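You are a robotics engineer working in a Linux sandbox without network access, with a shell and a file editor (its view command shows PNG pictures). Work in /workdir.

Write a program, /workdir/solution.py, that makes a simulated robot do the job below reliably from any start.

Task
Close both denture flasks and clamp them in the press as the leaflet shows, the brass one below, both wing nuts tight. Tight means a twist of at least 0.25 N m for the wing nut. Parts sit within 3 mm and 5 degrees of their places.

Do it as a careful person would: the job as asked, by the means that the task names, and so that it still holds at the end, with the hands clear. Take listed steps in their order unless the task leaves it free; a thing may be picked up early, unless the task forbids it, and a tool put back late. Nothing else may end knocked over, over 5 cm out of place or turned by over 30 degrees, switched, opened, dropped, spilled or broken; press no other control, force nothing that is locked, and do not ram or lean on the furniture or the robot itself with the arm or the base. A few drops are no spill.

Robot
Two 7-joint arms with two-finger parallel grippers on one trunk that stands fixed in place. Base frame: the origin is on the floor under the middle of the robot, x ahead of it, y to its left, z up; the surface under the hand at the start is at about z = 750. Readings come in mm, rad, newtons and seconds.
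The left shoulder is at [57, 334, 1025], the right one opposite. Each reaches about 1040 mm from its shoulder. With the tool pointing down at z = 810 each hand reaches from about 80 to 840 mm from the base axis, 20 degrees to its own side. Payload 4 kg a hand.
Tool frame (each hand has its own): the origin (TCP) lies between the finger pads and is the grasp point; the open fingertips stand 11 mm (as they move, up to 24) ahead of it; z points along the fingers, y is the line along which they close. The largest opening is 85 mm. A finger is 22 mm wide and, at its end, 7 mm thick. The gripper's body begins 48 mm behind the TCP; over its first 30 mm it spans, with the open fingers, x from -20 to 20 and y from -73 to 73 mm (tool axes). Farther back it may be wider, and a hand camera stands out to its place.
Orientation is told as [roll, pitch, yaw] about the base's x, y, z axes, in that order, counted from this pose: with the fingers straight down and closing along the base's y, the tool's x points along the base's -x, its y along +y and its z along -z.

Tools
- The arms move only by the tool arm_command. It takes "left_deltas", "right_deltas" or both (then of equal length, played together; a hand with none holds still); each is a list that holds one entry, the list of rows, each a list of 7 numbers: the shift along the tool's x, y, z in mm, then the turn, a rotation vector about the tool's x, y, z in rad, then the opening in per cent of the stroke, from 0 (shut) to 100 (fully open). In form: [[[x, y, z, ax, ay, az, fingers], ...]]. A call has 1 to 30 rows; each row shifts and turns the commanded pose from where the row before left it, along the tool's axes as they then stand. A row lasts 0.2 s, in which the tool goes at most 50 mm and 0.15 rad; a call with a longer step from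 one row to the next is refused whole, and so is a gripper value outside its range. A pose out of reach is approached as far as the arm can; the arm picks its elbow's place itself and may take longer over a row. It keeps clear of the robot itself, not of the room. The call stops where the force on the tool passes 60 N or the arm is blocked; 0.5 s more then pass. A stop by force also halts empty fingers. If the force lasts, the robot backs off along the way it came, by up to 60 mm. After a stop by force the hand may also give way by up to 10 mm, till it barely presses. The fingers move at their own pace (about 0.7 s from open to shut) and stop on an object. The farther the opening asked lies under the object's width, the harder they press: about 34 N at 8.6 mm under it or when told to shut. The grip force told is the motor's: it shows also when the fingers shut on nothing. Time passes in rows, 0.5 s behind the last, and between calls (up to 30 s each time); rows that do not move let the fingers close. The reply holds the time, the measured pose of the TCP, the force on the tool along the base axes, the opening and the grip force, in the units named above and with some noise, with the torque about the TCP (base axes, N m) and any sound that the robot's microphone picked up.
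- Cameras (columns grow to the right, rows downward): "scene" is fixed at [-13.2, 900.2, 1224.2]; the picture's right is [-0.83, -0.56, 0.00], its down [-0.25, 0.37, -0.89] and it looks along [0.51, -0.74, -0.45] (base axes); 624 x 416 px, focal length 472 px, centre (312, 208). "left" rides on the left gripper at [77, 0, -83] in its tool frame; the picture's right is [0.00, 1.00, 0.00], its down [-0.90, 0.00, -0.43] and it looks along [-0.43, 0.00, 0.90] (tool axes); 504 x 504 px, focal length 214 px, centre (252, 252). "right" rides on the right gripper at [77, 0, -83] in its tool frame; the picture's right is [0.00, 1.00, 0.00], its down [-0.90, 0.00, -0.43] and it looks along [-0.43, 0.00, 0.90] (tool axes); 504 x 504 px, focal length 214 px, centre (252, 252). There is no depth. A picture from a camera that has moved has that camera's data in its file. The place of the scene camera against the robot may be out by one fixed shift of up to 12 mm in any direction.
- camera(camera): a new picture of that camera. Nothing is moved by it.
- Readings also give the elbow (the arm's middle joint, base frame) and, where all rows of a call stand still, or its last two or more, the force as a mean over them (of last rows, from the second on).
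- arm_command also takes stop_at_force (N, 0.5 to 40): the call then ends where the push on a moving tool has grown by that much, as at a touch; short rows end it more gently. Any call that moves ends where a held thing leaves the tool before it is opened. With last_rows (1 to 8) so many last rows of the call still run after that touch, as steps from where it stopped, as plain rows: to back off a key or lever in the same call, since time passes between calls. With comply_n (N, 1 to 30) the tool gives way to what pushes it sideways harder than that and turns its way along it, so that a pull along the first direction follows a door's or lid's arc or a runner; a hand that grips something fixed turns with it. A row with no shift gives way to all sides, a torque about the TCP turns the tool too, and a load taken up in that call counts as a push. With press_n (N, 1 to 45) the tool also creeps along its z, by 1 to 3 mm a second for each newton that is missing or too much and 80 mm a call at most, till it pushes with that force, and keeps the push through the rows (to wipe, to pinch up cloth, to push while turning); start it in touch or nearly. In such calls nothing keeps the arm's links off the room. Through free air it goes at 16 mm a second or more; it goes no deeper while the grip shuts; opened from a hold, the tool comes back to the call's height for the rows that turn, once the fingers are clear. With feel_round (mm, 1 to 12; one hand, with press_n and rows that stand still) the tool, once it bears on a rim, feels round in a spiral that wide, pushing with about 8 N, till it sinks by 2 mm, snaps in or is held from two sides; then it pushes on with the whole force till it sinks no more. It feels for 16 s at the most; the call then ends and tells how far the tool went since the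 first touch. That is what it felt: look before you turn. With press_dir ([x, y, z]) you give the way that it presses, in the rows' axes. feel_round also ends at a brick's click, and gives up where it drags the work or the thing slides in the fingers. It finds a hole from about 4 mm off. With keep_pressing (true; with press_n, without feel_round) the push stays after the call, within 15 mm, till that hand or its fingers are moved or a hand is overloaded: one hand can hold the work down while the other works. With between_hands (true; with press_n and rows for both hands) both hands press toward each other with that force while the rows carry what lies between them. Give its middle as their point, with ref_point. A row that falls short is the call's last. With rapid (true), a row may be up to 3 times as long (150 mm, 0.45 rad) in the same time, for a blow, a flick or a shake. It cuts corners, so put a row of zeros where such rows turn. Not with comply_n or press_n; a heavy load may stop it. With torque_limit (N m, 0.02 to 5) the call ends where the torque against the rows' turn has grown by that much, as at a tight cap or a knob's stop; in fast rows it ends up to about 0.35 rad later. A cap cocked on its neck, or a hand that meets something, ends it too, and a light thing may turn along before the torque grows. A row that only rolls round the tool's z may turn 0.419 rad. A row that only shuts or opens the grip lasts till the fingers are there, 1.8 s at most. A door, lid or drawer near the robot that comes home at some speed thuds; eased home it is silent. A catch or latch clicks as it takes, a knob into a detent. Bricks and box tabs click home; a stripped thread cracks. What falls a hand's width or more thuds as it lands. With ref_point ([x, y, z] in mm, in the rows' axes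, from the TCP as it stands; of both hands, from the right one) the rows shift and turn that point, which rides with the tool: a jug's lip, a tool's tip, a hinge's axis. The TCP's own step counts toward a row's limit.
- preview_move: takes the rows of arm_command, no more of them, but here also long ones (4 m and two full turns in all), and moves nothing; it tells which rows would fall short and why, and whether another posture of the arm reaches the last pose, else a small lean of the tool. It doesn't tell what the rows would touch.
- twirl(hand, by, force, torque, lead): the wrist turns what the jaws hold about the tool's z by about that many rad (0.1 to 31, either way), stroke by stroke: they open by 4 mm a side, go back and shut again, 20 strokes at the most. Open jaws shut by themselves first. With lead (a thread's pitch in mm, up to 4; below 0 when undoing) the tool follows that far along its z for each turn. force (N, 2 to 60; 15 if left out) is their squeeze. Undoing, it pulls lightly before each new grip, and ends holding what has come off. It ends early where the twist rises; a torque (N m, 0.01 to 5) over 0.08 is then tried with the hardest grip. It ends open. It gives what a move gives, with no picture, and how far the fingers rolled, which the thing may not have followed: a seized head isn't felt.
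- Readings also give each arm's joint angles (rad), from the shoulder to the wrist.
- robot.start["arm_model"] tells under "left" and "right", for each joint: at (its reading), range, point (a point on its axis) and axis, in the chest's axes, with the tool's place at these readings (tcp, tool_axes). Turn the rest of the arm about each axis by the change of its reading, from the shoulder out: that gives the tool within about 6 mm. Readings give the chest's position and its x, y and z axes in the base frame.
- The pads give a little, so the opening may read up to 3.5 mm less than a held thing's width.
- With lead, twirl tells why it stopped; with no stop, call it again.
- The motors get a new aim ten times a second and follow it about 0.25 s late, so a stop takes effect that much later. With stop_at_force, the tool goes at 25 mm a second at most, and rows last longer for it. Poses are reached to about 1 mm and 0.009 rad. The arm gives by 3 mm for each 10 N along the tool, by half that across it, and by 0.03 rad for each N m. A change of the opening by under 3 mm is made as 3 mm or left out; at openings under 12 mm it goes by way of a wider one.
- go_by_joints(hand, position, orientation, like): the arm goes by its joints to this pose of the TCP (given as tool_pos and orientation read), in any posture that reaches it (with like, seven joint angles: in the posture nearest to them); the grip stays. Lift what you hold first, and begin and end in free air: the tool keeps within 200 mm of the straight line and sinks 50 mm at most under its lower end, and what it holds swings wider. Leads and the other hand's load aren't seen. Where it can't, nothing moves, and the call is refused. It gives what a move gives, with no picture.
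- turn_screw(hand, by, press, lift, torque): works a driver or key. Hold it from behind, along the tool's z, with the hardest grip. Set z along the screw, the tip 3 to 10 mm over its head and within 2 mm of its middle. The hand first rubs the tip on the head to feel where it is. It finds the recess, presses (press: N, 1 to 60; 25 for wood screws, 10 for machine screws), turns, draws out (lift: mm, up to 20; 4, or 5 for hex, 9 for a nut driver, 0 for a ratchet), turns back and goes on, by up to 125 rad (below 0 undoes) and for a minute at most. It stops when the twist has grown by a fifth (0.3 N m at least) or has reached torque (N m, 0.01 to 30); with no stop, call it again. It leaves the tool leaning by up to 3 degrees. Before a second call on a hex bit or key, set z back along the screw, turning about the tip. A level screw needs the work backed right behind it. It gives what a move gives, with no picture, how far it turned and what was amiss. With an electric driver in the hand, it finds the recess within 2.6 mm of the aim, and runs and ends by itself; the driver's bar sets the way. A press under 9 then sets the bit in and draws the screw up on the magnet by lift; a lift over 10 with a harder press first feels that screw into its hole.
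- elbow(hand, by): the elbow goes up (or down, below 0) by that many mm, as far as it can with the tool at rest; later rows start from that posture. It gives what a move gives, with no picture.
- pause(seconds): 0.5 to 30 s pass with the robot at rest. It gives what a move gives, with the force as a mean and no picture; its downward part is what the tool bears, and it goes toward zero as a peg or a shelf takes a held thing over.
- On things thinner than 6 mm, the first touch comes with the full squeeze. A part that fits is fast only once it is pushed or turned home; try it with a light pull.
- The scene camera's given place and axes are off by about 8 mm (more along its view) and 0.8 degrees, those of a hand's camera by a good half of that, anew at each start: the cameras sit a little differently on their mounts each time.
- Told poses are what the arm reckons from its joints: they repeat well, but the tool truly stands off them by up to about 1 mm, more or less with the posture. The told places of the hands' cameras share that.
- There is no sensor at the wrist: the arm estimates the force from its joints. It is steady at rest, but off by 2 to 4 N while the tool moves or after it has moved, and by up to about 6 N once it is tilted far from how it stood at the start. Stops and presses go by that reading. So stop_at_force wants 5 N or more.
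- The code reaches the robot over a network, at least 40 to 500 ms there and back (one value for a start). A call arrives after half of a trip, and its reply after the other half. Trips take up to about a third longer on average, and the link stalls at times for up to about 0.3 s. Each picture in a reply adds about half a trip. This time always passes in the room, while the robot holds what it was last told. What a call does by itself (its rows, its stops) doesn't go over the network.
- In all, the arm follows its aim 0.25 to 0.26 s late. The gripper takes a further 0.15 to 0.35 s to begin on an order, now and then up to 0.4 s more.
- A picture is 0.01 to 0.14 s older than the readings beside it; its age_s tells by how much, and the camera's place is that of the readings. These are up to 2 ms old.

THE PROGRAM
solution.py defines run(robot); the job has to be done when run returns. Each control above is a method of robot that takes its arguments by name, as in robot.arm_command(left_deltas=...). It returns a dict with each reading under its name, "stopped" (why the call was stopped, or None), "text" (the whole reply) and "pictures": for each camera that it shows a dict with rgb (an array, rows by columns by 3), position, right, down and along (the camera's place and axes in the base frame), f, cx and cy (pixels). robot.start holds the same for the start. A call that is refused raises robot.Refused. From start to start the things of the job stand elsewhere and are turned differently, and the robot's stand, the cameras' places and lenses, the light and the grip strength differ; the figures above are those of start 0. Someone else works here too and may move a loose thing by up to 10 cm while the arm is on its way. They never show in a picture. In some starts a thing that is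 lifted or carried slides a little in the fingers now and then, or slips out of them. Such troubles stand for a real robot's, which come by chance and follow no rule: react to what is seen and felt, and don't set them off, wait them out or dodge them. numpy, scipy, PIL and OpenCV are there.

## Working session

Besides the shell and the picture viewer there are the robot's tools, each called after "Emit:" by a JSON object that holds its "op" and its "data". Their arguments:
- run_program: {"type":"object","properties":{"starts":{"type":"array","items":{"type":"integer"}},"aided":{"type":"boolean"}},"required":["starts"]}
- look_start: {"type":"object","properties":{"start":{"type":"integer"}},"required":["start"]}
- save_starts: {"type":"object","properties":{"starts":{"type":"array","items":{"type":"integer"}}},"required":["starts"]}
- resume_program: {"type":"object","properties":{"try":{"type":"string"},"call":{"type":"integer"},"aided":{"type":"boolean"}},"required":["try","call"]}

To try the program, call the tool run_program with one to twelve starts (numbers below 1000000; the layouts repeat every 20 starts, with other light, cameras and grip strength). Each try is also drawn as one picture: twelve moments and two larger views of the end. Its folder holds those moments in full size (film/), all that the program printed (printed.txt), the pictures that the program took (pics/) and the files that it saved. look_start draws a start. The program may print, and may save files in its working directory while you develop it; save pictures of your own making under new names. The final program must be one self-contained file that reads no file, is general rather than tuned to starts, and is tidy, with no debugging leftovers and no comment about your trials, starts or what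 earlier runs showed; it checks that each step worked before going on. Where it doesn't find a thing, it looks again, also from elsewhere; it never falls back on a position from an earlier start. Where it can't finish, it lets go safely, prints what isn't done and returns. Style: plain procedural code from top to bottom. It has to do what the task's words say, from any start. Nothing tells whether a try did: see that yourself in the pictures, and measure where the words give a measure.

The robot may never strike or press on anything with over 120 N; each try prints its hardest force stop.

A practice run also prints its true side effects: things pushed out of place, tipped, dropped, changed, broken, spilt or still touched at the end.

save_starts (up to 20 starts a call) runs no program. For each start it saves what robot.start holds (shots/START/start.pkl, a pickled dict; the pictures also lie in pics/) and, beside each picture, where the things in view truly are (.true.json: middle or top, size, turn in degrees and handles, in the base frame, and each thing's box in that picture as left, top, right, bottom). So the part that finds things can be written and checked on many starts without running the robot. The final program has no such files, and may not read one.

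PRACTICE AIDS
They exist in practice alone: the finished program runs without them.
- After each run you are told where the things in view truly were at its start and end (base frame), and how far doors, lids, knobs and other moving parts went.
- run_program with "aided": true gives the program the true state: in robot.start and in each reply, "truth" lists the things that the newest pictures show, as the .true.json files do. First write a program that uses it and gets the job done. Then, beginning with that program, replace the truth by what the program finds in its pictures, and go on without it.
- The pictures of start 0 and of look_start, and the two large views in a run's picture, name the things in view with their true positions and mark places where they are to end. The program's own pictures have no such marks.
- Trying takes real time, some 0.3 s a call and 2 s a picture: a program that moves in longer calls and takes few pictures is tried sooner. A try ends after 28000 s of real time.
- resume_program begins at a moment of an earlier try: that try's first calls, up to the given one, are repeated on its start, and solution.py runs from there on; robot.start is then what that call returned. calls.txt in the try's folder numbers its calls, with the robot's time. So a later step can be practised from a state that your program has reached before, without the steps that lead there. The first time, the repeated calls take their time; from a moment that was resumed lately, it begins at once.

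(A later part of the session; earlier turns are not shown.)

```bash
cd /workdir; cat src/5_planning.py
```

```text
# ---------------------------------------------------------------- choosing a grip

APPROACH = 45   # the last stretch to a grip, along the fingers
LEANS = (0, -0.3, 0.3, -0.55, 0.55)
EAR = 62        # from a flask part's middle to the end of its ear


def pinch(point, yaw, width, lean=0.0, depth=0.0, cost=0.0, slack=16, shut=0, makeshift=False):
    """A grip, with the fingertips that deep past the point. A makeshift only serves to set the thing aside."""
    frame = shift(*point) @ turn(z=yaw) @ turn(y=lean) @ DOWN @ shift(z=depth - hand_tip(width))
    return dict(frame=frame, width=round(width), opening=round(width) + slack, cost=cost,
                pivot=(0, 0, hand_tip(width) - 4.5), makeshift=makeshift, shut=shut, by_ear=False, lean=0, after=None)


def ear_pinch(side, z, half=0.0, **details):
    """A grip across a flask part's ear, in which it can swing. The part is on the camera's side, unless half is pi."""
    return dict(pinch((0, 55.5 * side, z), side * PI / 2 + half, 18, **details), by_ear=True)


def leaning(grip, lean, makeshift):
    """The grip with the fingers leaning about their closing line, and no lower than before."""
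    tip = (0, 0, hand_tip(grip["width"]))
    return dict(grip, frame=shift(z=11 * abs(math.sin(lean))) @ grip["frame"] @ about(tip, turn(y=lean)),
                cost=grip["cost"] + 7 * abs(lean), makeshift=grip["makeshift"] or makeshift)


def upright_grips(kind):
    if kind == "bottom":        # across the denture: the flask is wider than the hand opens
        return [pinch((3.4 * side, 2.7, 25), PI / 2 + side * 0.67 + half, 60.5) for side in (-1, 1) for half in HALVES]
    if kind == "ring":          # between an ear's end and the inside, or else by the wall
        ears = [pinch((0, 50 * side, z), half, 24, cost=z / 10) for side in (-1, 1) for z in (4, 11) for half in HALVES]
        return ears + [pinch((*(41.5 * unit(a + PI / 2)), 11), a + half, 5, cost=5)
                       for a in (-0.55, 0.55, PI - 0.55, PI + 0.55) for half in HALVES]
    if kind == "lid":
        return [ear_pinch(side, z, cost=z - slack / 20, slack=slack) for side in (-1, 1) for z in (0.6, 2.5) for slack in (16, 10)]
    if kind == "bar":
        return [pinch((x, 0, z), half, 40, cost=abs(x) / 5 + z / 4, makeshift=z > 8 or abs(x) > 10)
                for x in (0, -10, 10, -22, 22) for z in (1.5, 4, 8.5, 9.3) for half in HALVES]
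    if kind == "spring":
        return [pinch((0, 0, z), yaw, 20.5, cost=z / 8) for z in (6, 10) for yaw in np.arange(12) * PI / 6]
    return [pinch((0, 0, z), half, 21, cost=z / 8) for z in (4.5, 8) for half in HALVES]    # the hub, beside the wings


def lying_grips(kind, roll):
    """Grips that close level. The fingers slant, so that the thing can be stood up."""
    if kind == "spring":
        return [pinch((0, 0, 11), PI / 2 + half, 20.5, side * lean, depth, cost=-depth / 4, makeshift=lean > 1)
                for half in HALVES for side in (-1, 1) for lean in (0.7, 0.8, 0.9, 1.2, 1.5) for depth in (0, 3, 6)]
    # A nut is held by its wing tips, and lightly, or it springs out.
    return [pinch((0, 0, 17), roll + PI / 2 + half, 49, side * lean, depth, cost=-depth, shut=45, makeshift=True)
            for half in HALVES for side in (-1, 1) for lean in (1.1, 1.3, 1.55, 1.9, 2.05) for depth in (4, 5.5, 7)]


def endwise_grips(kind, frame):
    """Grips on a lying thing's two ends, which serve to get it out of a corner."""
    point = np.r_[apply(frame, (0, 0, 9))[:2], lowest_point(kind, frame) + 2]
    grips = [leaning(pinch(point, math.atan2(-frame[0, 2], frame[1, 2]) + half, 21, cost=8, slack=22), lean, True)
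             for half in HALVES for lean in LEANS]
    return [dict(grip, frame=inv(frame) @ grip["frame"]) for grip in grips]


def turning_grips(kind, slants):
    """Grips on a part that lies upside down or stands on an ear.

    The light, slanting ones lay it the right way up, and name the grip that they then become.
    The plain ones only take it to where there is room for that.
    """
    grips, z = [], HEIGHT[kind] / 2 - 4.4
    for side, higher in itertools.product((-1, 1), (0, 2)):
        grip, after = ear_pinch(side, z + higher, makeshift=True), dict(ear_pinch(side, z, PI), lean=-0.8)
        grips += [dict(grip, frame=grip["frame"] @ about(grip["pivot"], turn(y=slant)), shut=14, after=after,
                       cost=higher / 4 - 15 * min(slant, 0.8)) for slant in slants]
        grips += [leaning(grip, lean, True) for lean in LEANS]
    return [dict(grip, frame=flipped(kind, np.eye(4)) @ grip["frame"]) for grip in grips]


def is_lying(thing):
    return thing["kind"] in SMALL and tilt_of(thing["frame"]) > 0.7


def roll_of(frame):
    """The turn about a lying thing's own axis that brings its x level."""
    return math.atan2(-frame[2, 0], frame[2, 1])


def ways_to_hold(thing):
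    """The thing's frame, and any other that describes it as well, each with its grips."""
    kind, frame = thing["kind"], thing["frame"]
    if kind in FLASK and abs(frame[2, 1]) > 0.7:
        return [(frame, grip) for grip in turning_grips(kind, np.arange(1, 2.5, 0.2))]
    if is_upside_down(kind, frame):
        return [(frame, grip) for grip in turning_grips(kind, (0.8, 0.6))]
    if not is_lying(thing):
        allowed = 0.3 if kind in ("bar", "spring") else 0
        return [(frame, leaning(grip, lean, abs(lean) > allowed)) for grip in upright_grips(kind) for lean in LEANS]
    roll = roll_of(frame)
    frames = [frame] if kind == "nut" else [frame @ turn(z=roll) @ about((0, 0, 11), turn(x=half)) for half in HALVES]
    return [(frame, grip) for frame in frames for grip in lying_grips(kind, roll) + endwise_grips(kind, frame)]


def seats_for(thing):
    """The frames in the press at which the thing sits right."""
    count = {"bottom": 1, "spring": 12, "nut": 12}.get(thing["kind"], 2)
    return [(seat_of(thing) @ turn(z=2 * PI * index / count), 0) for index in range(count)]


def free_spots(thing):
    """Frames on clear, flat ground in easy reach, where the thing can be set down and taken anew; with costs."""
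    kind, seat = thing["kind"], seat_of(thing)
    heights, spots = height_map(others_than(thing)), []
    for level in (TABLE, TABLE + 8):
        room = CELL * cv2.distanceTransform(np.uint8((abs(heights - level) < 1) & on_table()), cv2.DIST_L2, 5)
        clear = room[::15, ::15] > SHAPES[kind]["radius"] + (40 if kind in SMALL else 12)
        spots += [(x, y, level) for x, y in GRID[::15, ::15][clear]]
    easy = np.array([430, np.clip(thing["frame"][1, 3], 0, 200), TABLE])
    postures = [np.eye(4)] + [turn(z=PI / 2) @ turn(y=PI)] * is_upside_down(kind, thing["frame"])
    if is_lying(thing):         # stood up if that can be done, else laid down; a nut rights itself from a slant
        tilt, roll = tilt_of(thing["frame"]), roll_of(thing["frame"])
        postures = ([turn(x=tip) for tip in (0, tilt, tilt - PI)] if kind == "spring" else
                    [turn(x=tip) @ turn(z=-roll) for tip in (-0.5, -0.3, 0.3, 0.5, 1.5, tilt)])
    return [(shift(*spot) @ turn(z=yaw_of(seat) + yaw) @ shift(z=-lowest_point(kind, posture)) @ posture,
             norm(spot - easy) / 100 + abs(yaw) / 3 + 4 * tilt_of(posture))
            for spot in sorted(spots, key=lambda spot: norm(spot - easy))[:8]
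            for yaw in np.arange(-3, 5) * PI / 4 for posture in postures]


def swung(frame, grip, angle, inset=0.0):
    """The tool's frame while a part at this frame stands on its far ear, swung up by the angle in the fingers."""
    pivot, share = apply(grip["frame"], grip["pivot"]), min(1, angle / 0.8)
    side, up = np.sign(pivot[1]), np.sign(frame[2, 2])
    swing = turn(x=side * up * angle)
    return (frame @ shift(y=side * inset * share) @ about((0, -side * EAR, (1 - up) * pivot[2]), swing)
            @ about(pivot, inv(swing)) @ grip["frame"] @ about(grip["pivot"], turn(y=grip["lean"] * share)))


def awkwardness(hand, frame, grip, opening, maps, limit=99):
    """The cost of having the hand at this grip on a thing at this frame; infinite if over the limit or impossible."""
    there = frame @ grip["frame"]
    stations = [(there, grip["width"]), (there, opening), (there @ shift(z=-APPROACH), opening)]
    pose = pose_of(hand, there)
    cost = strain(hand, pose) + strain(hand, raised(pose, APPROACH + 12)) + 2 * norm(pose[4:])
    if grip["by_ear"]:
        stations += [(swung(frame, grip, angle), grip["width"]) for angle in (0.4, 0.8)]
        cost += min(strain(hand, raised(pose_of(hand, swung(frame, grip, 1.3)), 30)), 30 if grip["lean"] else 5)
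    for station, gap in stations:
        if cost > limit or headroom(maps[0], station, hand_cloud(gap)) < 0.2:
            return math.inf
        cost += 0.7 * sum(headroom(heights, station, hand_cloud(gap)) < 0.2 for heights in maps[1:])
    return cost


def choose(thing, seats, makeshift):
    """The best hand, the thing's frame, a grip and one of the seats to take it to; None if there is no way."""
    kind, heights = thing["kind"], height_map(others_than(thing))
    maps, options = [widened(heights, margin) for margin in (2, 6, 12)], []
    for hand in SHOULDER:
        for frame, grip in ways_to_hold(thing):
            if grip["makeshift"] and not makeshift:
                continue
            cost = grip["cost"] + awkwardness(hand, frame, grip, grip["opening"], maps)
            cost += sum((hand == used) + 2 * (norm(grip["frame"] - tried) < 1) for used, tried in thing["tried"])
            options += [(cost + extra, hand, frame, grip, seat) for seat, extra in seats if cost < math.inf]
    best, least = None, math.inf
    for cost, hand, frame, grip, seat in sorted(options, key=lambda option: option[0]):
        if cost >= least:
            break
        last = grip["after"] or grip
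        cost += awkwardness(hand, seat, last, grip["width"] + 8, maps, min(least - cost, 99))
        start, goal = pose_of(hand, frame @ grip["frame"]), pose_of(hand, seat @ last["frame"])
        cost += 0.1 * abs(goal[3] - start[3])
        if cost < least and best_route(hand, raised(start, 25), raised(goal, clearance(kind, seat)), maps[1],
                                       np.r_[hand_cloud(grip["width"]), load_of(kind, inv(last["frame"]))], 5):
            best, least = (hand, frame, grip, seat), cost
    return best


def load_of(kind, held):
    return apply(held, SHAPES[kind]["hull"])


def swinging_load(kind, grip, swings):
    return np.concatenate([load_of(kind, about(grip["pivot"], turn(y=-swing)) @ inv(grip["frame"])) for swing in swings])


def clearance(kind, seat):
    """How far above this seat the thing is held before it is lowered."""
    on_posts = kind not in FLASK and seat[2, 3] > TABLE + 50
    return TABLE + POST_HEIGHT + 11 - seat[2, 3] if on_posts else 28
```

```bash
cd /workdir; cat src/6_handling.py src/7_job.py; cat dev/harness.py dev/drop.py
```

```text
# ---------------------------------------------------------------- taking and setting down

def pose_near(hand, frame):
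    return pose_of(hand, frame, AIM[hand][3])


def back_off(hand):
    move(hand, pose_near(hand, frame_of(AIM[hand]) @ shift(z=-APPROACH)), speed=15)


def holds(hand, grip):
    return -5 < finger_gap(hand) - grip["width"] < 4


def pick_up(hand, thing, grip, views):
    kind = thing["kind"]
    thing["tried"].append((hand, grip["frame"]))
    make_room_for(hand)
    set_fingers(hand, grip["opening"])
    travel(hand, pose_of(hand, thing["frame"] @ grip["frame"] @ shift(z=-APPROACH)))
    view = look(hand)
    frame, score = fit(kind, thing["frame"], [view], others_than(thing), freedom(3, 3, 1, 0.02, 0.02, 0.05), (2, 1.2))
    if score < 0.6 * SURE[kind] or norm(frame[:3, 3] - thing["frame"][:3, 3]) > 4:
        thing["tried"].clear()
        raise Trouble("it has been moved")
    settle(thing, views + [view])
    goal = pose_near(hand, thing["frame"] @ grip["frame"])
    STATE.update(busy=hand, opening=grip["opening"])
    if touch(hand, goal) and norm(AIM[hand][:3] - goal[:3]) > 2.5:
        raise Trouble("the fingers met something")
    set_fingers(hand, grip["shut"])
    if not holds(hand, grip):
        raise Trouble("the grip missed")
    STATE["held"] = thing
    thing.update(grip=grip, held=inv(tool(hand)) @ thing["frame"])
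    if grip["by_ear"]:          # a heavy part swings down in the fingers: let it roll on its far ear, not drag
        angles = np.arange(0, max(1.15 - abs(thing["frame"][2, 1]) * 1.2, 0.05), 0.1)
        arc = [pose_near(hand, swung(thing["frame"], grip, angle)) for angle in angles]
        arc[1:] = [pose for pose in arc[1:]
                   if strain(hand, raised(pose, 25)) < math.inf and wall_room(pose, hand_cloud(grip["width"])) > 8]
        move(hand, *arc, speed=10)
    move(hand, raised(AIM[hand], 25), speed=10)
    see_held(hand, thing)


def see_held(hand, thing, strict=True):
    """Look how the thing lies in the fingers. Returns the view."""
    kind, grip, view = thing["kind"], thing["grip"], look(hand)
    if finger_gap(hand) < 2:
        lose(hand)
    if not holds(hand, grip):
        raise Trouble("it has shifted in the fingers")
    axes, others = view["tool"], others_than(thing)
    roll = 0.002 if kind == "bar" else 0.05     # the pads hold the bar's flat sides square
    prior = freedom(*(1, 0.5, 0.5, 0.005, 0.01, 0.03) if kind in SMALL else (8, 4, 8, roll, 0.15, 0.1), axes=axes)
    stayed = fit(kind, axes @ thing["held"], [view], others, prior, (2, 1.5, 1.2))
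    swings = np.arange(-1.6, 0.9 if grip["after"] else 0.1, 0.08) if grip["by_ear"] else np.arange(-0.24, 0.25, 0.08)
    frames = [axes @ about(grip["pivot"], turn(y=swing)) @ inv(grip["frame"]) for swing in swings]
    slid = match(kind, frames, np.mgrid[-8:9:2, -4:5:2, -8:9:2].reshape(3, -1).T @ axes[:3, :3].T, [view], others, prior, 3)
    frame, score = slid if slid[1] > stayed[1] + 0.1 else stayed
    if score > 0.6 * SURE[kind]:
        thing["held"] = inv(axes) @ frame
    elif strict:
        raise Trouble("it has turned in the fingers")
    thing["frame"] = view["tool"] @ thing["held"]
    return view


def way_down(thing, seat):
    """The tool's frames from the first touch of the held thing till it lies on the seat."""
    kind, grip, held = thing["kind"], thing["grip"], thing["held"]
    axis = np.cross(held[:3, 2], grip["frame"][2, :3])
    angle = math.atan2(norm(axis), held[:3, 2] @ grip["frame"][2, :3])
    if angle > 0.07 and not grip["by_ear"]:
        return [seat @ inv(held)]
    level = about(held[:3, 3] if kind in SMALL else grip["pivot"], turn(*axis * angle / (norm(axis) + 1e-9))) @ held
    if angle < 0.07:
        return [seat @ inv(level)]
    return [swung(seat, dict(grip, frame=inv(level)), swing, 2.5) for swing in np.linspace(angle, 0, 12)]


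def hover_over(hand, thing, seat):
    kind, grip, way = thing["kind"], thing["grip"], way_down(thing, seat)
    goal, load = raised(pose_of(hand, way[0]), clearance(kind, seat)), load_of(kind, thing["held"])
    if grip["by_ear"] and (len(way) > 1 or thing["colour"] == "brass"):
        load = swinging_load(kind, grip, (0, 0.5, 1, 1.5))
        goal[2] = seat[2, 3] + 2 * EAR + 34
    travel(hand, goal, load)


def refit_press(view):
    """Correct the press's frame, with all that sits in it, by this view. Returns the correction."""
    press = STATE["press"]
    if len(visible_edges(view, SHAPES["press"], press["frame"], others_than(press))[0]) < 80:
        return np.eye(4)
    frame, score = fit("press", press["frame"], [view], others_than(press), freedom(1, 1, 0.02, 1e-4, 1e-4, 0.008), (3, 2, 1.2))
    if score < 0.7 * SURE["press"]:
        STATE["stale"] = True
        raise Trouble("the press is not where it was")
    return shift_press(frame)


def sits_on(thing, seat):
    """Whether the thing's frame is that of the seat, as near as pictures tell."""
    kind = thing["kind"]
    error = inv(seat) @ thing["frame"]
    x, y, z = middle_of(kind, error) - SHAPES[kind]["middle"]
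    if kind in SMALL:
        return math.hypot(x, y) < 5 and (-4 < z < 10 if kind == "spring" else -14 < z < 4)
    return (math.hypot(x, y) < (3 if kind in FLASK else 5) and abs(z) < 2.5 and tilt_of(error) < 0.05
            and abs(wrap(yaw_of(error), 2 * PI if kind == "bottom" else PI)) < 0.07)


def feel_home(hand):
    """Feel round, pressing lightly, till the held thing sinks onto its pins or posts."""
    command(hand, [AIM[hand]] * 2, press_n=8, feel_round=3, press_dir=(-tool(hand)[2, :3]).tolist())


def lower_onto(hand, thing, seat):
    way = [pose_near(hand, frame) for frame in way_down(thing, seat)]
    move(hand, raised(way[0], clearance(thing["kind"], seat)), speed=15)
    touch(hand, *way, raised(way[-1], -3), force=9)


def release(hand):
    thing, STATE["held"] = STATE["held"], None
    thing["frame"] = tool(hand) @ thing["held"]
    set_fingers(hand, min(round(finger_gap(hand)) + 8, OPEN))
    back_off(hand)
    STATE["busy"] = None


def set_aside(hand, thing, spot):
    hover_over(hand, thing, spot)
    see_held(hand, thing, strict=False)
    lower_onto(hand, thing, spot)
    release(hand)
    thing["tried"].clear()


def turn_over(hand, thing, spot):
    """Swing the held part down under the hand, stand it on its far ear and lay it down the other way up."""
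    grip, angles = thing["grip"]["after"], np.linspace(PI / 2, 0, 15)
    travel(hand, raised(pose_of(hand, swung(spot, grip, PI / 2)), 25), swinging_load(thing["kind"], thing["grip"], (0, 0.6, 1.2)))
    way = [pose_near(hand, swung(spot, grip, angle)) for angle in angles]
    touch(hand, raised(way[0], -12), force=6)
    move(hand, *[raised(pose, AIM[hand][2] - way[0][2]) for pose in way[1:7]], speed=4.5,
         press_n=12, press_dir=(-tool(hand)[2, :3]).tolist())
    touch(hand, *way[7:], force=15)
    thing["held"] = inv(grip["frame"])
    release(hand)
    thing["tried"].clear()


def set_in_press(hand, thing, seat):
    if thing["kind"] == "nut":      # leave the wrist room for the first turn
        seat = seat @ turn(z=STROKE / 2 - twist_of(hand, pose_of(hand, seat @ inv(thing["held"]))))
    for _ in range(4):
        hover_over(hand, thing, seat)
        seat = refit_press(see_held(hand, thing)) @ seat
        lower_onto(hand, thing, seat)
        see_held(hand, thing)
        if thing["kind"] == "nut" or not sits_on(thing, seat):
            feel_home(hand)
            see_held(hand, thing)
        if sits_on(thing, seat) and (thing["kind"] != "nut" or start_thread(hand, thing)):
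            return
        lift = pose_of(hand, way_down(thing, seat)[0])[2] + clearance(thing["kind"], seat) - AIM[hand][2]
        if touch(hand, raised(AIM[hand], lift), force=10):
            raise Trouble("it is stuck")
        see_held(hand, thing)
    raise Trouble("it does not go into its place")


def is_fast(hand):
    """Pull lightly, and tell whether the held thing stays behind."""
    start = pose_near(hand, tool(hand))
    move(hand, raised(start, 3.5))
    pull = AIM[hand][2] - tool(hand)[2, 3] - GIVE * STATE["reply"][hand + "_wrist_force"][2]
    move(hand, start)
    return pull > 3.2


def put_down(hand, thing):
    """Set the held thing down where it can be taken again, unless it is fast where it is."""
    grip = dict(thing["grip"], width=round(finger_gap(hand)))
    thing.update(grip=grip, frame=tool(hand) @ thing["held"])
    if not (is_near_seat(thing) and is_fast(hand)):
        poses = [(pose_of(hand, spot @ grip["frame"]), spot, cost) for spot, cost in free_spots(thing)]
        ways = [(cost + strain(hand, pose) + 2 * norm(pose[4:]), spot) for pose, spot, cost in poses if norm(pose[4:]) < 1]
        for _, spot in sorted(ways, key=lambda way: way[0])[:3]:
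            with contextlib.suppress(Trouble):
                return STATE["held"] and set_aside(hand, thing, spot)
        touch(hand, raised(AIM[hand], TABLE - 3 - lowest_point(thing["kind"], tool(hand) @ thing["held"])))
    release(hand)


def let_go():
    """After a trouble: set down what is held, and draw the hand clear."""
    hand = STATE["busy"]
    with contextlib.suppress(Trouble):
        if STATE["held"]:
            put_down(hand, STATE["held"])
    with contextlib.suppress(Trouble):
        if STATE["busy"]:
            STATE.update(held=None, busy=None)
            set_fingers(hand, max(STATE["opening"], min(round(finger_gap(hand)) + 8, OPEN)))
            back_off(hand)


# ---------------------------------------------------------------- the wing nuts
# A nut on its post is only ever turned forward: turned back, it would take the loose press with it.

PITCH, STROKE = 1.5, PI
SPRING_TOP = TABLE + BASE_HEIGHT + 2 * sum(HEIGHT[kind] for kind in FLASK) + HEIGHT["bar"] + HEIGHT["spring"]
NUT_GRIP, PAST_WINGS = pinch((0, 0, 4.5), 0, 21), 62
TIGHT = 0.6     # N m as the arm reads it, which is up to 0.3 more than the nut gets


def screwed(frame, angle):
    return frame @ shift(z=-PITCH * angle / (2 * PI)) @ turn(z=-angle)


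def twist_nut(hand, nut, turning):
    """Turn the held nut down to the end of the wrist's stroke. Tells whether it got tight first."""
    start, grip = AIM[hand][3], inv(nut["frame"]) @ frame_of(AIM[hand])
    angles = np.linspace(0, twist_of(hand, AIM[hand]) + STROKE / 2, 9)[1:]
    tight = move(hand, *[pose_of(hand, screwed(nut["frame"], angle) @ grip, start - angle) for angle in angles],
                 turning=turning, torque_limit=TIGHT)
    nut["frame"] = screwed(nut["frame"], start - AIM[hand][3])
    return tight


def start_thread(hand, nut):
    """Give the nut its first turn, and tell whether it then holds against a pull."""
    AIM[hand] = pose_near(hand, tool(hand))
    nut["frame"] = shift(*nut["frame"][:2, 3], TABLE + nut["place"][2, 3]) @ turn(z=yaw_of(nut["frame"]))
    twist_nut(hand, nut, 0.14)
    if is_fast(hand):
        STATE["held"], nut["done"] = None, True
    return nut["done"]


def beside_wings(hand, nut):
    """The pose to take the nut in, with the wrist near the start of its stroke."""
    pose = pose_of(hand, nut["frame"] @ NUT_GRIP["frame"])
    twist = twist_of(hand, pose)
    return pose + (0, 0, 0, 0.6 + wrap(twist - 0.6, PI) - twist, 0, 0)


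def take_nut(hand, nut):
    set_fingers(hand, PAST_WINGS)
    pose = beside_wings(hand, nut)
    move(hand, np.r_[AIM[hand][:3], pose[3], AIM[hand][4:]], turning=0.4)
    move(hand, pose, speed=10)
    set_fingers(hand, 0)
    if not 16 < finger_gap(hand) < 36:
        raise Trouble("the grip on the nut missed")


def leave_nut(hand):
    set_fingers(hand, PAST_WINGS)
    back_off(hand)
    STATE["busy"] = None


def run_down(hand, nut):
    """Turn the nut down till it is just over its spring."""
    while nut["frame"][2, 3] > SPRING_TOP + PITCH:
        take_nut(hand, nut)
        if twist_nut(hand, nut, 0.4):
            break


def tighten(nut):
    """Give the nut up to two strokes on its spring. Tells whether it was tight already."""
    hand = min(SHOULDER, key=lambda side: strain(side, raised(beside_wings(side, nut), APPROACH)))
    make_room_for(hand)
    set_fingers(hand, PAST_WINGS)
    travel(hand, raised(beside_wings(hand, nut), 30))
    view = look(hand)
    refit_press(view)
    frame, score = match("nut", [nut["frame"] @ turn(z=lag) for lag in np.arange(-0.3, 1, 0.15)], offset_grid(2, 1),
                         [view], others_than(nut), freedom(1, 1, 0.02, 1e-4, 1e-4, 0.2))
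    if score < 0.6 * SURE["nut"]:
        raise Trouble("it is not seen on its post")
    nut["frame"] = shift(*frame[:2, 3], nut["frame"][2, 3]) @ turn(z=yaw_of(frame))
    before = nut["frame"][2, 3]
    STATE.update(busy=hand, opening=PAST_WINGS)
    run_down(hand, nut)
    for _ in range(2):
        take_nut(hand, nut)
        tight = twist_nut(hand, nut, 0.14)
        if tight:
            break
    leave_nut(hand)
    return tight and before - nut["frame"][2, 3] < PITCH / 5


# ---------------------------------------------------------------- the job

def list_parts():
    """The parts in the leaflet's order, each with its place in the press."""
    parts, z = [], BASE_HEIGHT
    for metal, colour in (("brass", "brass"), ("alloy", "grey")):
        for kind in FLASK:
            parts.append((f"{metal} {kind}", kind, colour, shift(z=z)))
            z += HEIGHT[kind]
    parts.append(("bar", "bar", "blue", shift(z=z)))
    for kind, colour, foot in (("spring", "brass", z + HEIGHT["bar"]), ("nut", "grey", POST_HEIGHT - 3)):
        parts += [(f"{order} {kind}", kind, colour, shift(x, 0, foot)) for order, x in zip(("first", "second"), POSTS)]
    return [dict(name=name, kind=kind, colour=colour, place=place, frame=None, done=False, guesses=[], tried=[], troubles=0)
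            for name, kind, colour, place in parts]


def move_part(thing):
    """Find the part and take it to its place, or to a spot from which that can be done."""
    kind, views = thing["kind"], find(thing)
    if not sits_on(thing, seat_of(thing)):
        plan = choose(thing, seats_for(thing), makeshift=False)
        direct, plan = plan is not None, plan or choose(thing, free_spots(thing), makeshift=True)
        if plan is None:
            raise Trouble("there is no way to take it")
        hand, thing["frame"], grip, seat = plan
        pick_up(hand, thing, grip, views)
        if not direct:
            return turn_over(hand, thing, seat) if grip["after"] else set_aside(hand, thing, seat)
        set_in_press(hand, thing, seat)
        if kind == "nut":
            run_down(hand, thing)
            return leave_nut(hand)
        release(hand)
        if settle(thing, [look(hand)]) < 0.6 * SURE[kind] or not sits_on(thing, seat):
            raise Trouble("it does not lie right")
    thing.update(done=True, frame=seat_of(thing) @ turn(z=(kind == "nut") * yaw_of(inv(seat_of(thing)) @ thing["frame"])))


def attempt(step, thing):
    """Run the step. After a trouble, get the hands free; after two, look at everything anew."""
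    try:
        if STATE["stale"]:
            look_again(470)
        return step(thing)
    except Trouble as trouble:
        print(f"{thing['name']}: {trouble}")
        thing["troubles"] += 1
        STATE["stale"] |= thing["troubles"] % 2 == 0
        let_go()


def install(thing):
    for _ in range(10):
        attempt(move_part, thing)
        if thing["done"]:
            return
    raise Trouble(f"the {thing['name']} could not be put in place")


def clamp(nuts):
    """Tighten the nuts in turn, till neither gives any more."""
    for _ in range(10):
        if all([attempt(tighten, nut) for nut in nuts]):
            return
    raise Trouble("the nuts could not be tightened")


def prepare(robot):
    STATE.update(robot=robot, reply=robot.start, held=None, busy=None, stale=False, table=GRID[[0, -1], [0, -1]],
                 press=dict(kind="press", colour="blue", frame=None))
    parts = list_parts()
    THINGS[:] = [STATE["press"], *parts]
    for hand in ("right", "left"):
        OPENING[hand] = OPEN
        go_to_rest_by_joints(hand)
    return parts


def run(robot):
    parts = prepare(robot)
    try:
        views = find_press()
        find_furniture(views)
        take_stock(views)
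        for thing in parts:
            install(thing)
        clamp(parts[:-3:-1])
        print("Both flasks are clamped in the press and both nuts are tight.")
    except (Trouble, NotFound) as trouble:
        print(f"Stopped: {trouble}. Not done:", *[thing["name"] + "," for thing in parts if not thing["done"]], "tightening")
    for hand in REST:
        with contextlib.suppress(Trouble):
            rest(hand)


# ================================================================ development harness
import pickle as _pk, time as _tm, traceback as _tb
np.set_printoptions(precision=1, suppress=True, linewidth=200)
_H = dict(truth=[], log=open("log.txt", "w"), n=0, views=[])
def _log(*a):
    print(f"[{STATE['reply']['time_s']:.0f}]", *a, file=_H["log"], flush=True)
def _err(kind, F, name=""):
    ts = [t for t in _H["truth"] if t["name"].split()[-1] == kind and (kind not in FLASK or t["name"][:5] == name[:5])]
    if not ts or F is None: return "-"
    c = apply(F, [0, 0, ts[0]["size"][2] / 2]); t = min(ts, key=lambda t: norm(c - t["centre"]))
    per = 360 if kind == "bottom" else 180
    y = "" if kind == "spring" else f" y{(math.degrees(yaw_of(F)) - t['yaw'] + per / 2) % per - per / 2:.0f}"
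    return f"err{(c - t['centre']).round(1)}{y} t{math.degrees(tilt_of(F)):.0f}/{t['tilt']}"
def _terr(thing): return _err(thing["kind"], thing["frame"], thing.get("name", ""))
_call = call
def call(control, **a):
    r = _call(control, **a)
    if control == "arm_command":
        h = "left" if "left_deltas" in a else "right"; _H["pull"], _H["last"] = _H.get("last"), (r[h + "_tool_pos"][2], r[h + "_wrist_force"][2]); _H["pull"] = (_H["pull"] or ())[:2] + _H["last"]
    if control == "camera": _H["cam"] = _H.get("cam", 0) + 1
    if r.get("truth") and control == "camera":
        _H["truth"] = r["truth"]
        for t in r["truth"]:
            old = [u for u in _H.get("all", []) if u["name"] == t["name"]]
            busy = [q for q in THINGS if q.get("tried") and not q["done"] and q["kind"] == t["name"].split()[-1]]
            if old and not busy and t["centre"][2] < 850 and len(old) >= (2 if t["name"].split()[-1] in SMALL else 1) and min(norm(np.array(t["centre"]) - u["centre"]) for u in old) > 6:
                _log("MOVED", t["name"], [u["centre"] for u in old], "->", t["centre"], t.get("yaw"), t.get("tilt"))
        _H["all"] = r["truth"] + [t for t in _H.get("all", []) if all(norm(np.array(t["centre"]) - u["centre"]) > 2 for u in r["truth"])]
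    if r.get("stopped") and control != "camera": _log("   stop", {k: v for k, v in a.items() if "deltas" not in k}, r["stopped"][:110])
    for k in r:
        if "sound" in k or "heard" in k or "feel" in k: _log("   ", k, r[k])
    if control in ("arm_command", "go_by_joints"):
        h = a.get("hand") or ("left" if "left_deltas" in a else "right")
        print(r["time_s"], control[:2], h, *r[h + "_joint angles"], *r[h + "_elbow"], *r[h + "_tool_pos"], *r[h + "_wrist_force"], file=_H.setdefault("j", open("joints.txt", "w") if "j" not in _H else None), flush=True)
    if "right_elbow" in r and STATE["table"][0, 1] + 95 > r["right_elbow"][1]: _log("   ELBOW", r["right_elbow"])
    return r
_mv = make_view
def make_view(hand, picture, tool, gap):
    v = _mv(hand, picture, tool, gap); _H["n"] += 1; v["n"] = _H["n"]
    _pk.dump(dict(hand=hand, pic={**picture, "rgb": np.asarray(picture["rgb"], np.uint8)}, tool=tool, gap=gap, truth=_H["truth"], mount=dict(MOUNT), tint=dict(TABLE_TINT), table=STATE["table"],
                  things=[{k: w for k, w in t.items()} for t in THINGS], aim=dict(AIM), opening=dict(OPENING), time=STATE["reply"]["time_s"]), open(f"v{_H['n']:03d}.pkl", "wb"))
    return v
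_fit = fit
def fit(*a, **k):
    r = _fit(*a, **k); _H["score"] = r[1]; _H.setdefault("scores", []).append(r[1]); return r
_match = match
def match(*a, **k):
    r = _match(*a, **k); _H["mscore"] = r[1]; return r
def _wrap(name, after):
    f = globals()[name]
    def g(*a, **k):
        t0 = _tm.process_time(); _H["scores"] = []
        r = f(*a, **k); s = after(r, *a, **k)
        if s: _log(name, s, f"cpu{_tm.process_time() - t0:.0f}" if _tm.process_time() - t0 > 4 else "")
        return r
    globals()[name] = g
_wrap("find_press", lambda r: f"{_err('press', STATE['press']['frame'])} s{np.array(_H['scores'][-8:]).round(2).tolist()} table {STATE['table'].ravel()}")
def _stock(r, v):
    _H["truth"] = _H["all"] if "all" in _H and not any(t.get("done") for t in THINGS) else _H["truth"]
    return "; ".join(f"{t['name']} {'?' if t['frame'] is None else _terr(t)}" for t in THINGS if "name" in t and not t["done"])
_wrap("take_stock", _stock)
_wrap("inspect", lambda r, t: f"== {t['name']} v{_H['n']} {'ok' if r else 'FAIL'} s{_H['score']:.2f} m{_H['mscore']:.2f} {_terr(t)}")
_wrap("choose", lambda r, t, s, **k: "none" if r is None else f"{r[0]} cost{r[2]['cost']:.1f} w{r[2]['width']} pick{pose_of(r[0], r[1] @ r[2]['frame'])} put{pose_of(r[0], r[3] @ r[2]['frame'])}")
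_wrap("settle", lambda r, t, v: f"v{_H['n']} s{r:.2f} {_terr(t)}" if len(v) != 2 else "")
def _held(r, h, t, **k):
    D = t["held"] @ t["grip"]["frame"]; d = t["held"][:3, 3] - inv(t["grip"]["frame"])[:3, 3]
    return f"v{_H['n']} s{_H['scores'][0]:.2f}/{_H['mscore']:.2f} gap{finger_gap(h)} fz{STATE['reply'][h + '_wrist_force'][2]} slid{d} rot{np.degrees(rotation_vector(D))} {_terr(t)} z{t['frame'][2, 3] - TABLE:.1f}"
_wrap("see_held", _held)
_wrap("refit_press", lambda r, v: f"s{_H['score']:.2f} {_err('press', STATE['press']['frame'])}")
def _sits(r, t, s):
    e = inv(s) @ t["frame"]
    return f"{r} {middle_of(t['kind'], e) - SHAPES[t['kind']]['middle']} y{math.degrees(wrap(yaw_of(e), PI)):.1f} t{math.degrees(tilt_of(e)):.1f}" if norm(e[:3, 3]) < 60 else ""
_wrap("sits_on", _sits)
_wrap("start_thread", lambda r, h, n: f"{r} {AIM[h][:3]} {STATE['reply'][h + '_wrist_force']}")
def _nuts(): return " ".join(f"({t['centre'][2]:.0f},{t['yaw']:.0f})" for t in sorted(_H["truth"], key=lambda t: t["centre"][1]) if "nut" in t["name"] and t["centre"][2] > 900)
_wrap("tighten", lambda r, n: f"{n['name']} {r} m{_H['mscore']:.2f} z{n['frame'][2, 3]:.2f} {_nuts()}")
_wrap("twist_nut", lambda r, h, n, t: f"{r} Mz{STATE['reply'][h + '_moment'][2]} gap{finger_gap(h)} F{STATE['reply'][h + '_wrist_force']}" if r or t < 0.2 else "")
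_wrap("look_again", lambda r, x: f"{_err('press', STATE['press']['frame'])}")
_wrap("out_of_posture", lambda r, h: f"{h} {STATE['reply'][h + '_joint angles']}" if r else "")
_wrap("is_fast", lambda r, h: f"{r} {_H['pull']}")
_wrap("see_in_press", lambda r, t, v: f"{r} m{_H['mscore']:.2f}")
_wrap("let_go", lambda r: "done")
_ti = Trouble.__init__
def _tinit(self, *a): Exception.__init__(self, *a); _log("TROUBLE", *a, f"v{_H['n']}", [f.name for f in _tb.extract_stack()[-7:-1] if f.name not in ("g",)])
Trouble.__init__ = _tinit
_wrap("inspect_press", lambda r, t: f"== {t['name']} v{_H['n']} {'ok' if r else 'FAIL'} s{_H['score']:.2f} {_terr(t)}")

# ---- development only: let things fall on the way, to practise the recovery
_RNG = np.random.default_rng()
_mv0 = move
def move(hand, *poses, speed=45, turning=0.14, **options):
    t = STATE["held"]
    if speed == 28 and t and len(poses) > 8 and t.get("drops", 0) < 1 and _RNG.random() < _DROP.get(t["kind"], 0):
        t["drops"] = t.get("drops", 0) + 1
        k = int(_RNG.integers(3, len(poses))); c0 = globals()["command"]; left = [k / 1.7 + 1]
        def cut(hand, ps, **o):
            n = int(min(left[0], len(ps) - 1)) if left[0] < len(ps) or norm(ps[-1] - poses[-1]) < 1 else None
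            left[0] -= len(ps)
            if n is None: return c0(hand, ps, **o)
            ps = ps[:n + 4]; rows = rows_to(hand, ps); OPENING[hand] = min(OPEN, round(finger_gap(hand)) + 12)
            for row in rows[hand + "_deltas"][0][n:]: row[6] = 100 * OPENING[hand] / OPEN
            call("arm_command", **rows); AIM[hand] = pose_near(hand, tool(hand)) if False else np.array(ps[-1])
            look(hand); c = middle_of(t["kind"], tool(hand) @ t["held"])
            ts = [q for q in _H["truth"] if q["name"].split()[-1] == t["kind"]]
            q = min(ts, key=lambda q: norm((c - q["centre"])[:2])) if ts else None
            _log("DROP", t["name"], c.round(), "rel", apply(inv(STATE["press"]["frame"]), c).round(), q and (q["centre"], q["tilt"]))
            globals()["command"] = c0
            lose(hand)
        globals()["command"] = cut
        try: return _mv0(hand, *poses, speed=speed, turning=turning, **options)
        finally: globals()["command"] = c0
    return _mv0(hand, *poses, speed=speed, turning=turning, **options)
_DROP = dict(bottom=0.7, ring=1, lid=0.7, bar=0.7, spring=0.6, nut=0.5)
```

```bash
cd /workdir; awk 'length>120 {print FILENAME":"FNR": "length}' src/*.py; cat dev/ed.py; python3 -m pyflakes --version 2>/dev/null; sed -n 78,104p src/2_vision.py
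```

```text
src/1_geometry.py:217: 123
src/2_vision.py:281: 123
src/2_vision.py:303: 126
src/2_vision.py:329: 123
src/3_motion.py:109: 132
src/3_motion.py:231: 124
src/4_looking.py:130: 130
src/4_looking.py:151: 122
src/4_looking.py:174: 122
src/4_looking.py:181: 124
src/4_looking.py:200: 124
src/4_looking.py:202: 127
src/5_planning.py:37: 131
src/5_planning.py:184: 121
src/6_handling.py:61: 124
src/6_handling.py:98: 128
src/6_handling.py:146: 130
src/6_handling.py:192: 123
src/7_job.py:15: 124
src/7_job.py:38: 122
src/7_job.py:92: 125
def sub(f,a,b,cnt=1):
    import glob
    f=glob.glob(f'/workdir/src/{f}_*.py')[0] if isinstance(f,int) else f
    s=open(f).read(); assert s.count(a)>=1,(f,a); open(f,'w').write(s.replace(a,b,cnt))
        dx, dy = own_eye[:2] - (x, y)
        if math.hypot(dx, dy) > 1.5 * radius:
            for side in (-1, 1):
                spot = (x, y) + radius * unit(math.atan2(dy, dx) + side * math.acos(radius / math.hypot(dx, dy)))
                point, heading = along_line(np.r_[spot, low], np.r_[spot, high], shape["spacing"])
                points.append(point)
                headings.append(heading)
    points, headings = np.concatenate(points), np.concatenate(headings)
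    world = apply(frame, points)
    pixels, depth = project(view, world)
    keep = in_picture(view, pixels) & (depth[:, 0] > 25)
    points, headings, world = points[keep], headings[keep], world[keep]
    keep = ~hidden(shape["faces"], points, own_eye, -0.6) & ~hidden(view["fingers"], world, eye, 0.8)
    middle = apply(frame, shape["middle"])
    for other in others:
        solid = SHAPES[other["kind"]]
        centre = apply(other["frame"], solid["middle"])
        nearest = np.clip((centre - middle) @ (eye - middle) / norm(eye - middle) ** 2, 0, 1)
        if norm(middle + nearest * (eye - middle) - centre) < solid["radius"] + shape["radius"]:
            keep &= ~hidden(solid["faces"] @ inv(other["frame"]), world, eye, -0.4)
    return points[keep], headings[keep]


def edge_offsets(view, pixels, normals, width):
    """For each point: how far along its normal the picture has an edge, and how clearly (0 to 1)."""
    steps = np.arange(-math.ceil(2 * width + 2), math.ceil(2 * width + 2) + 0.1, 0.5)
    line = pixels[:, None] + steps[:, None] * normals[:, None]
```

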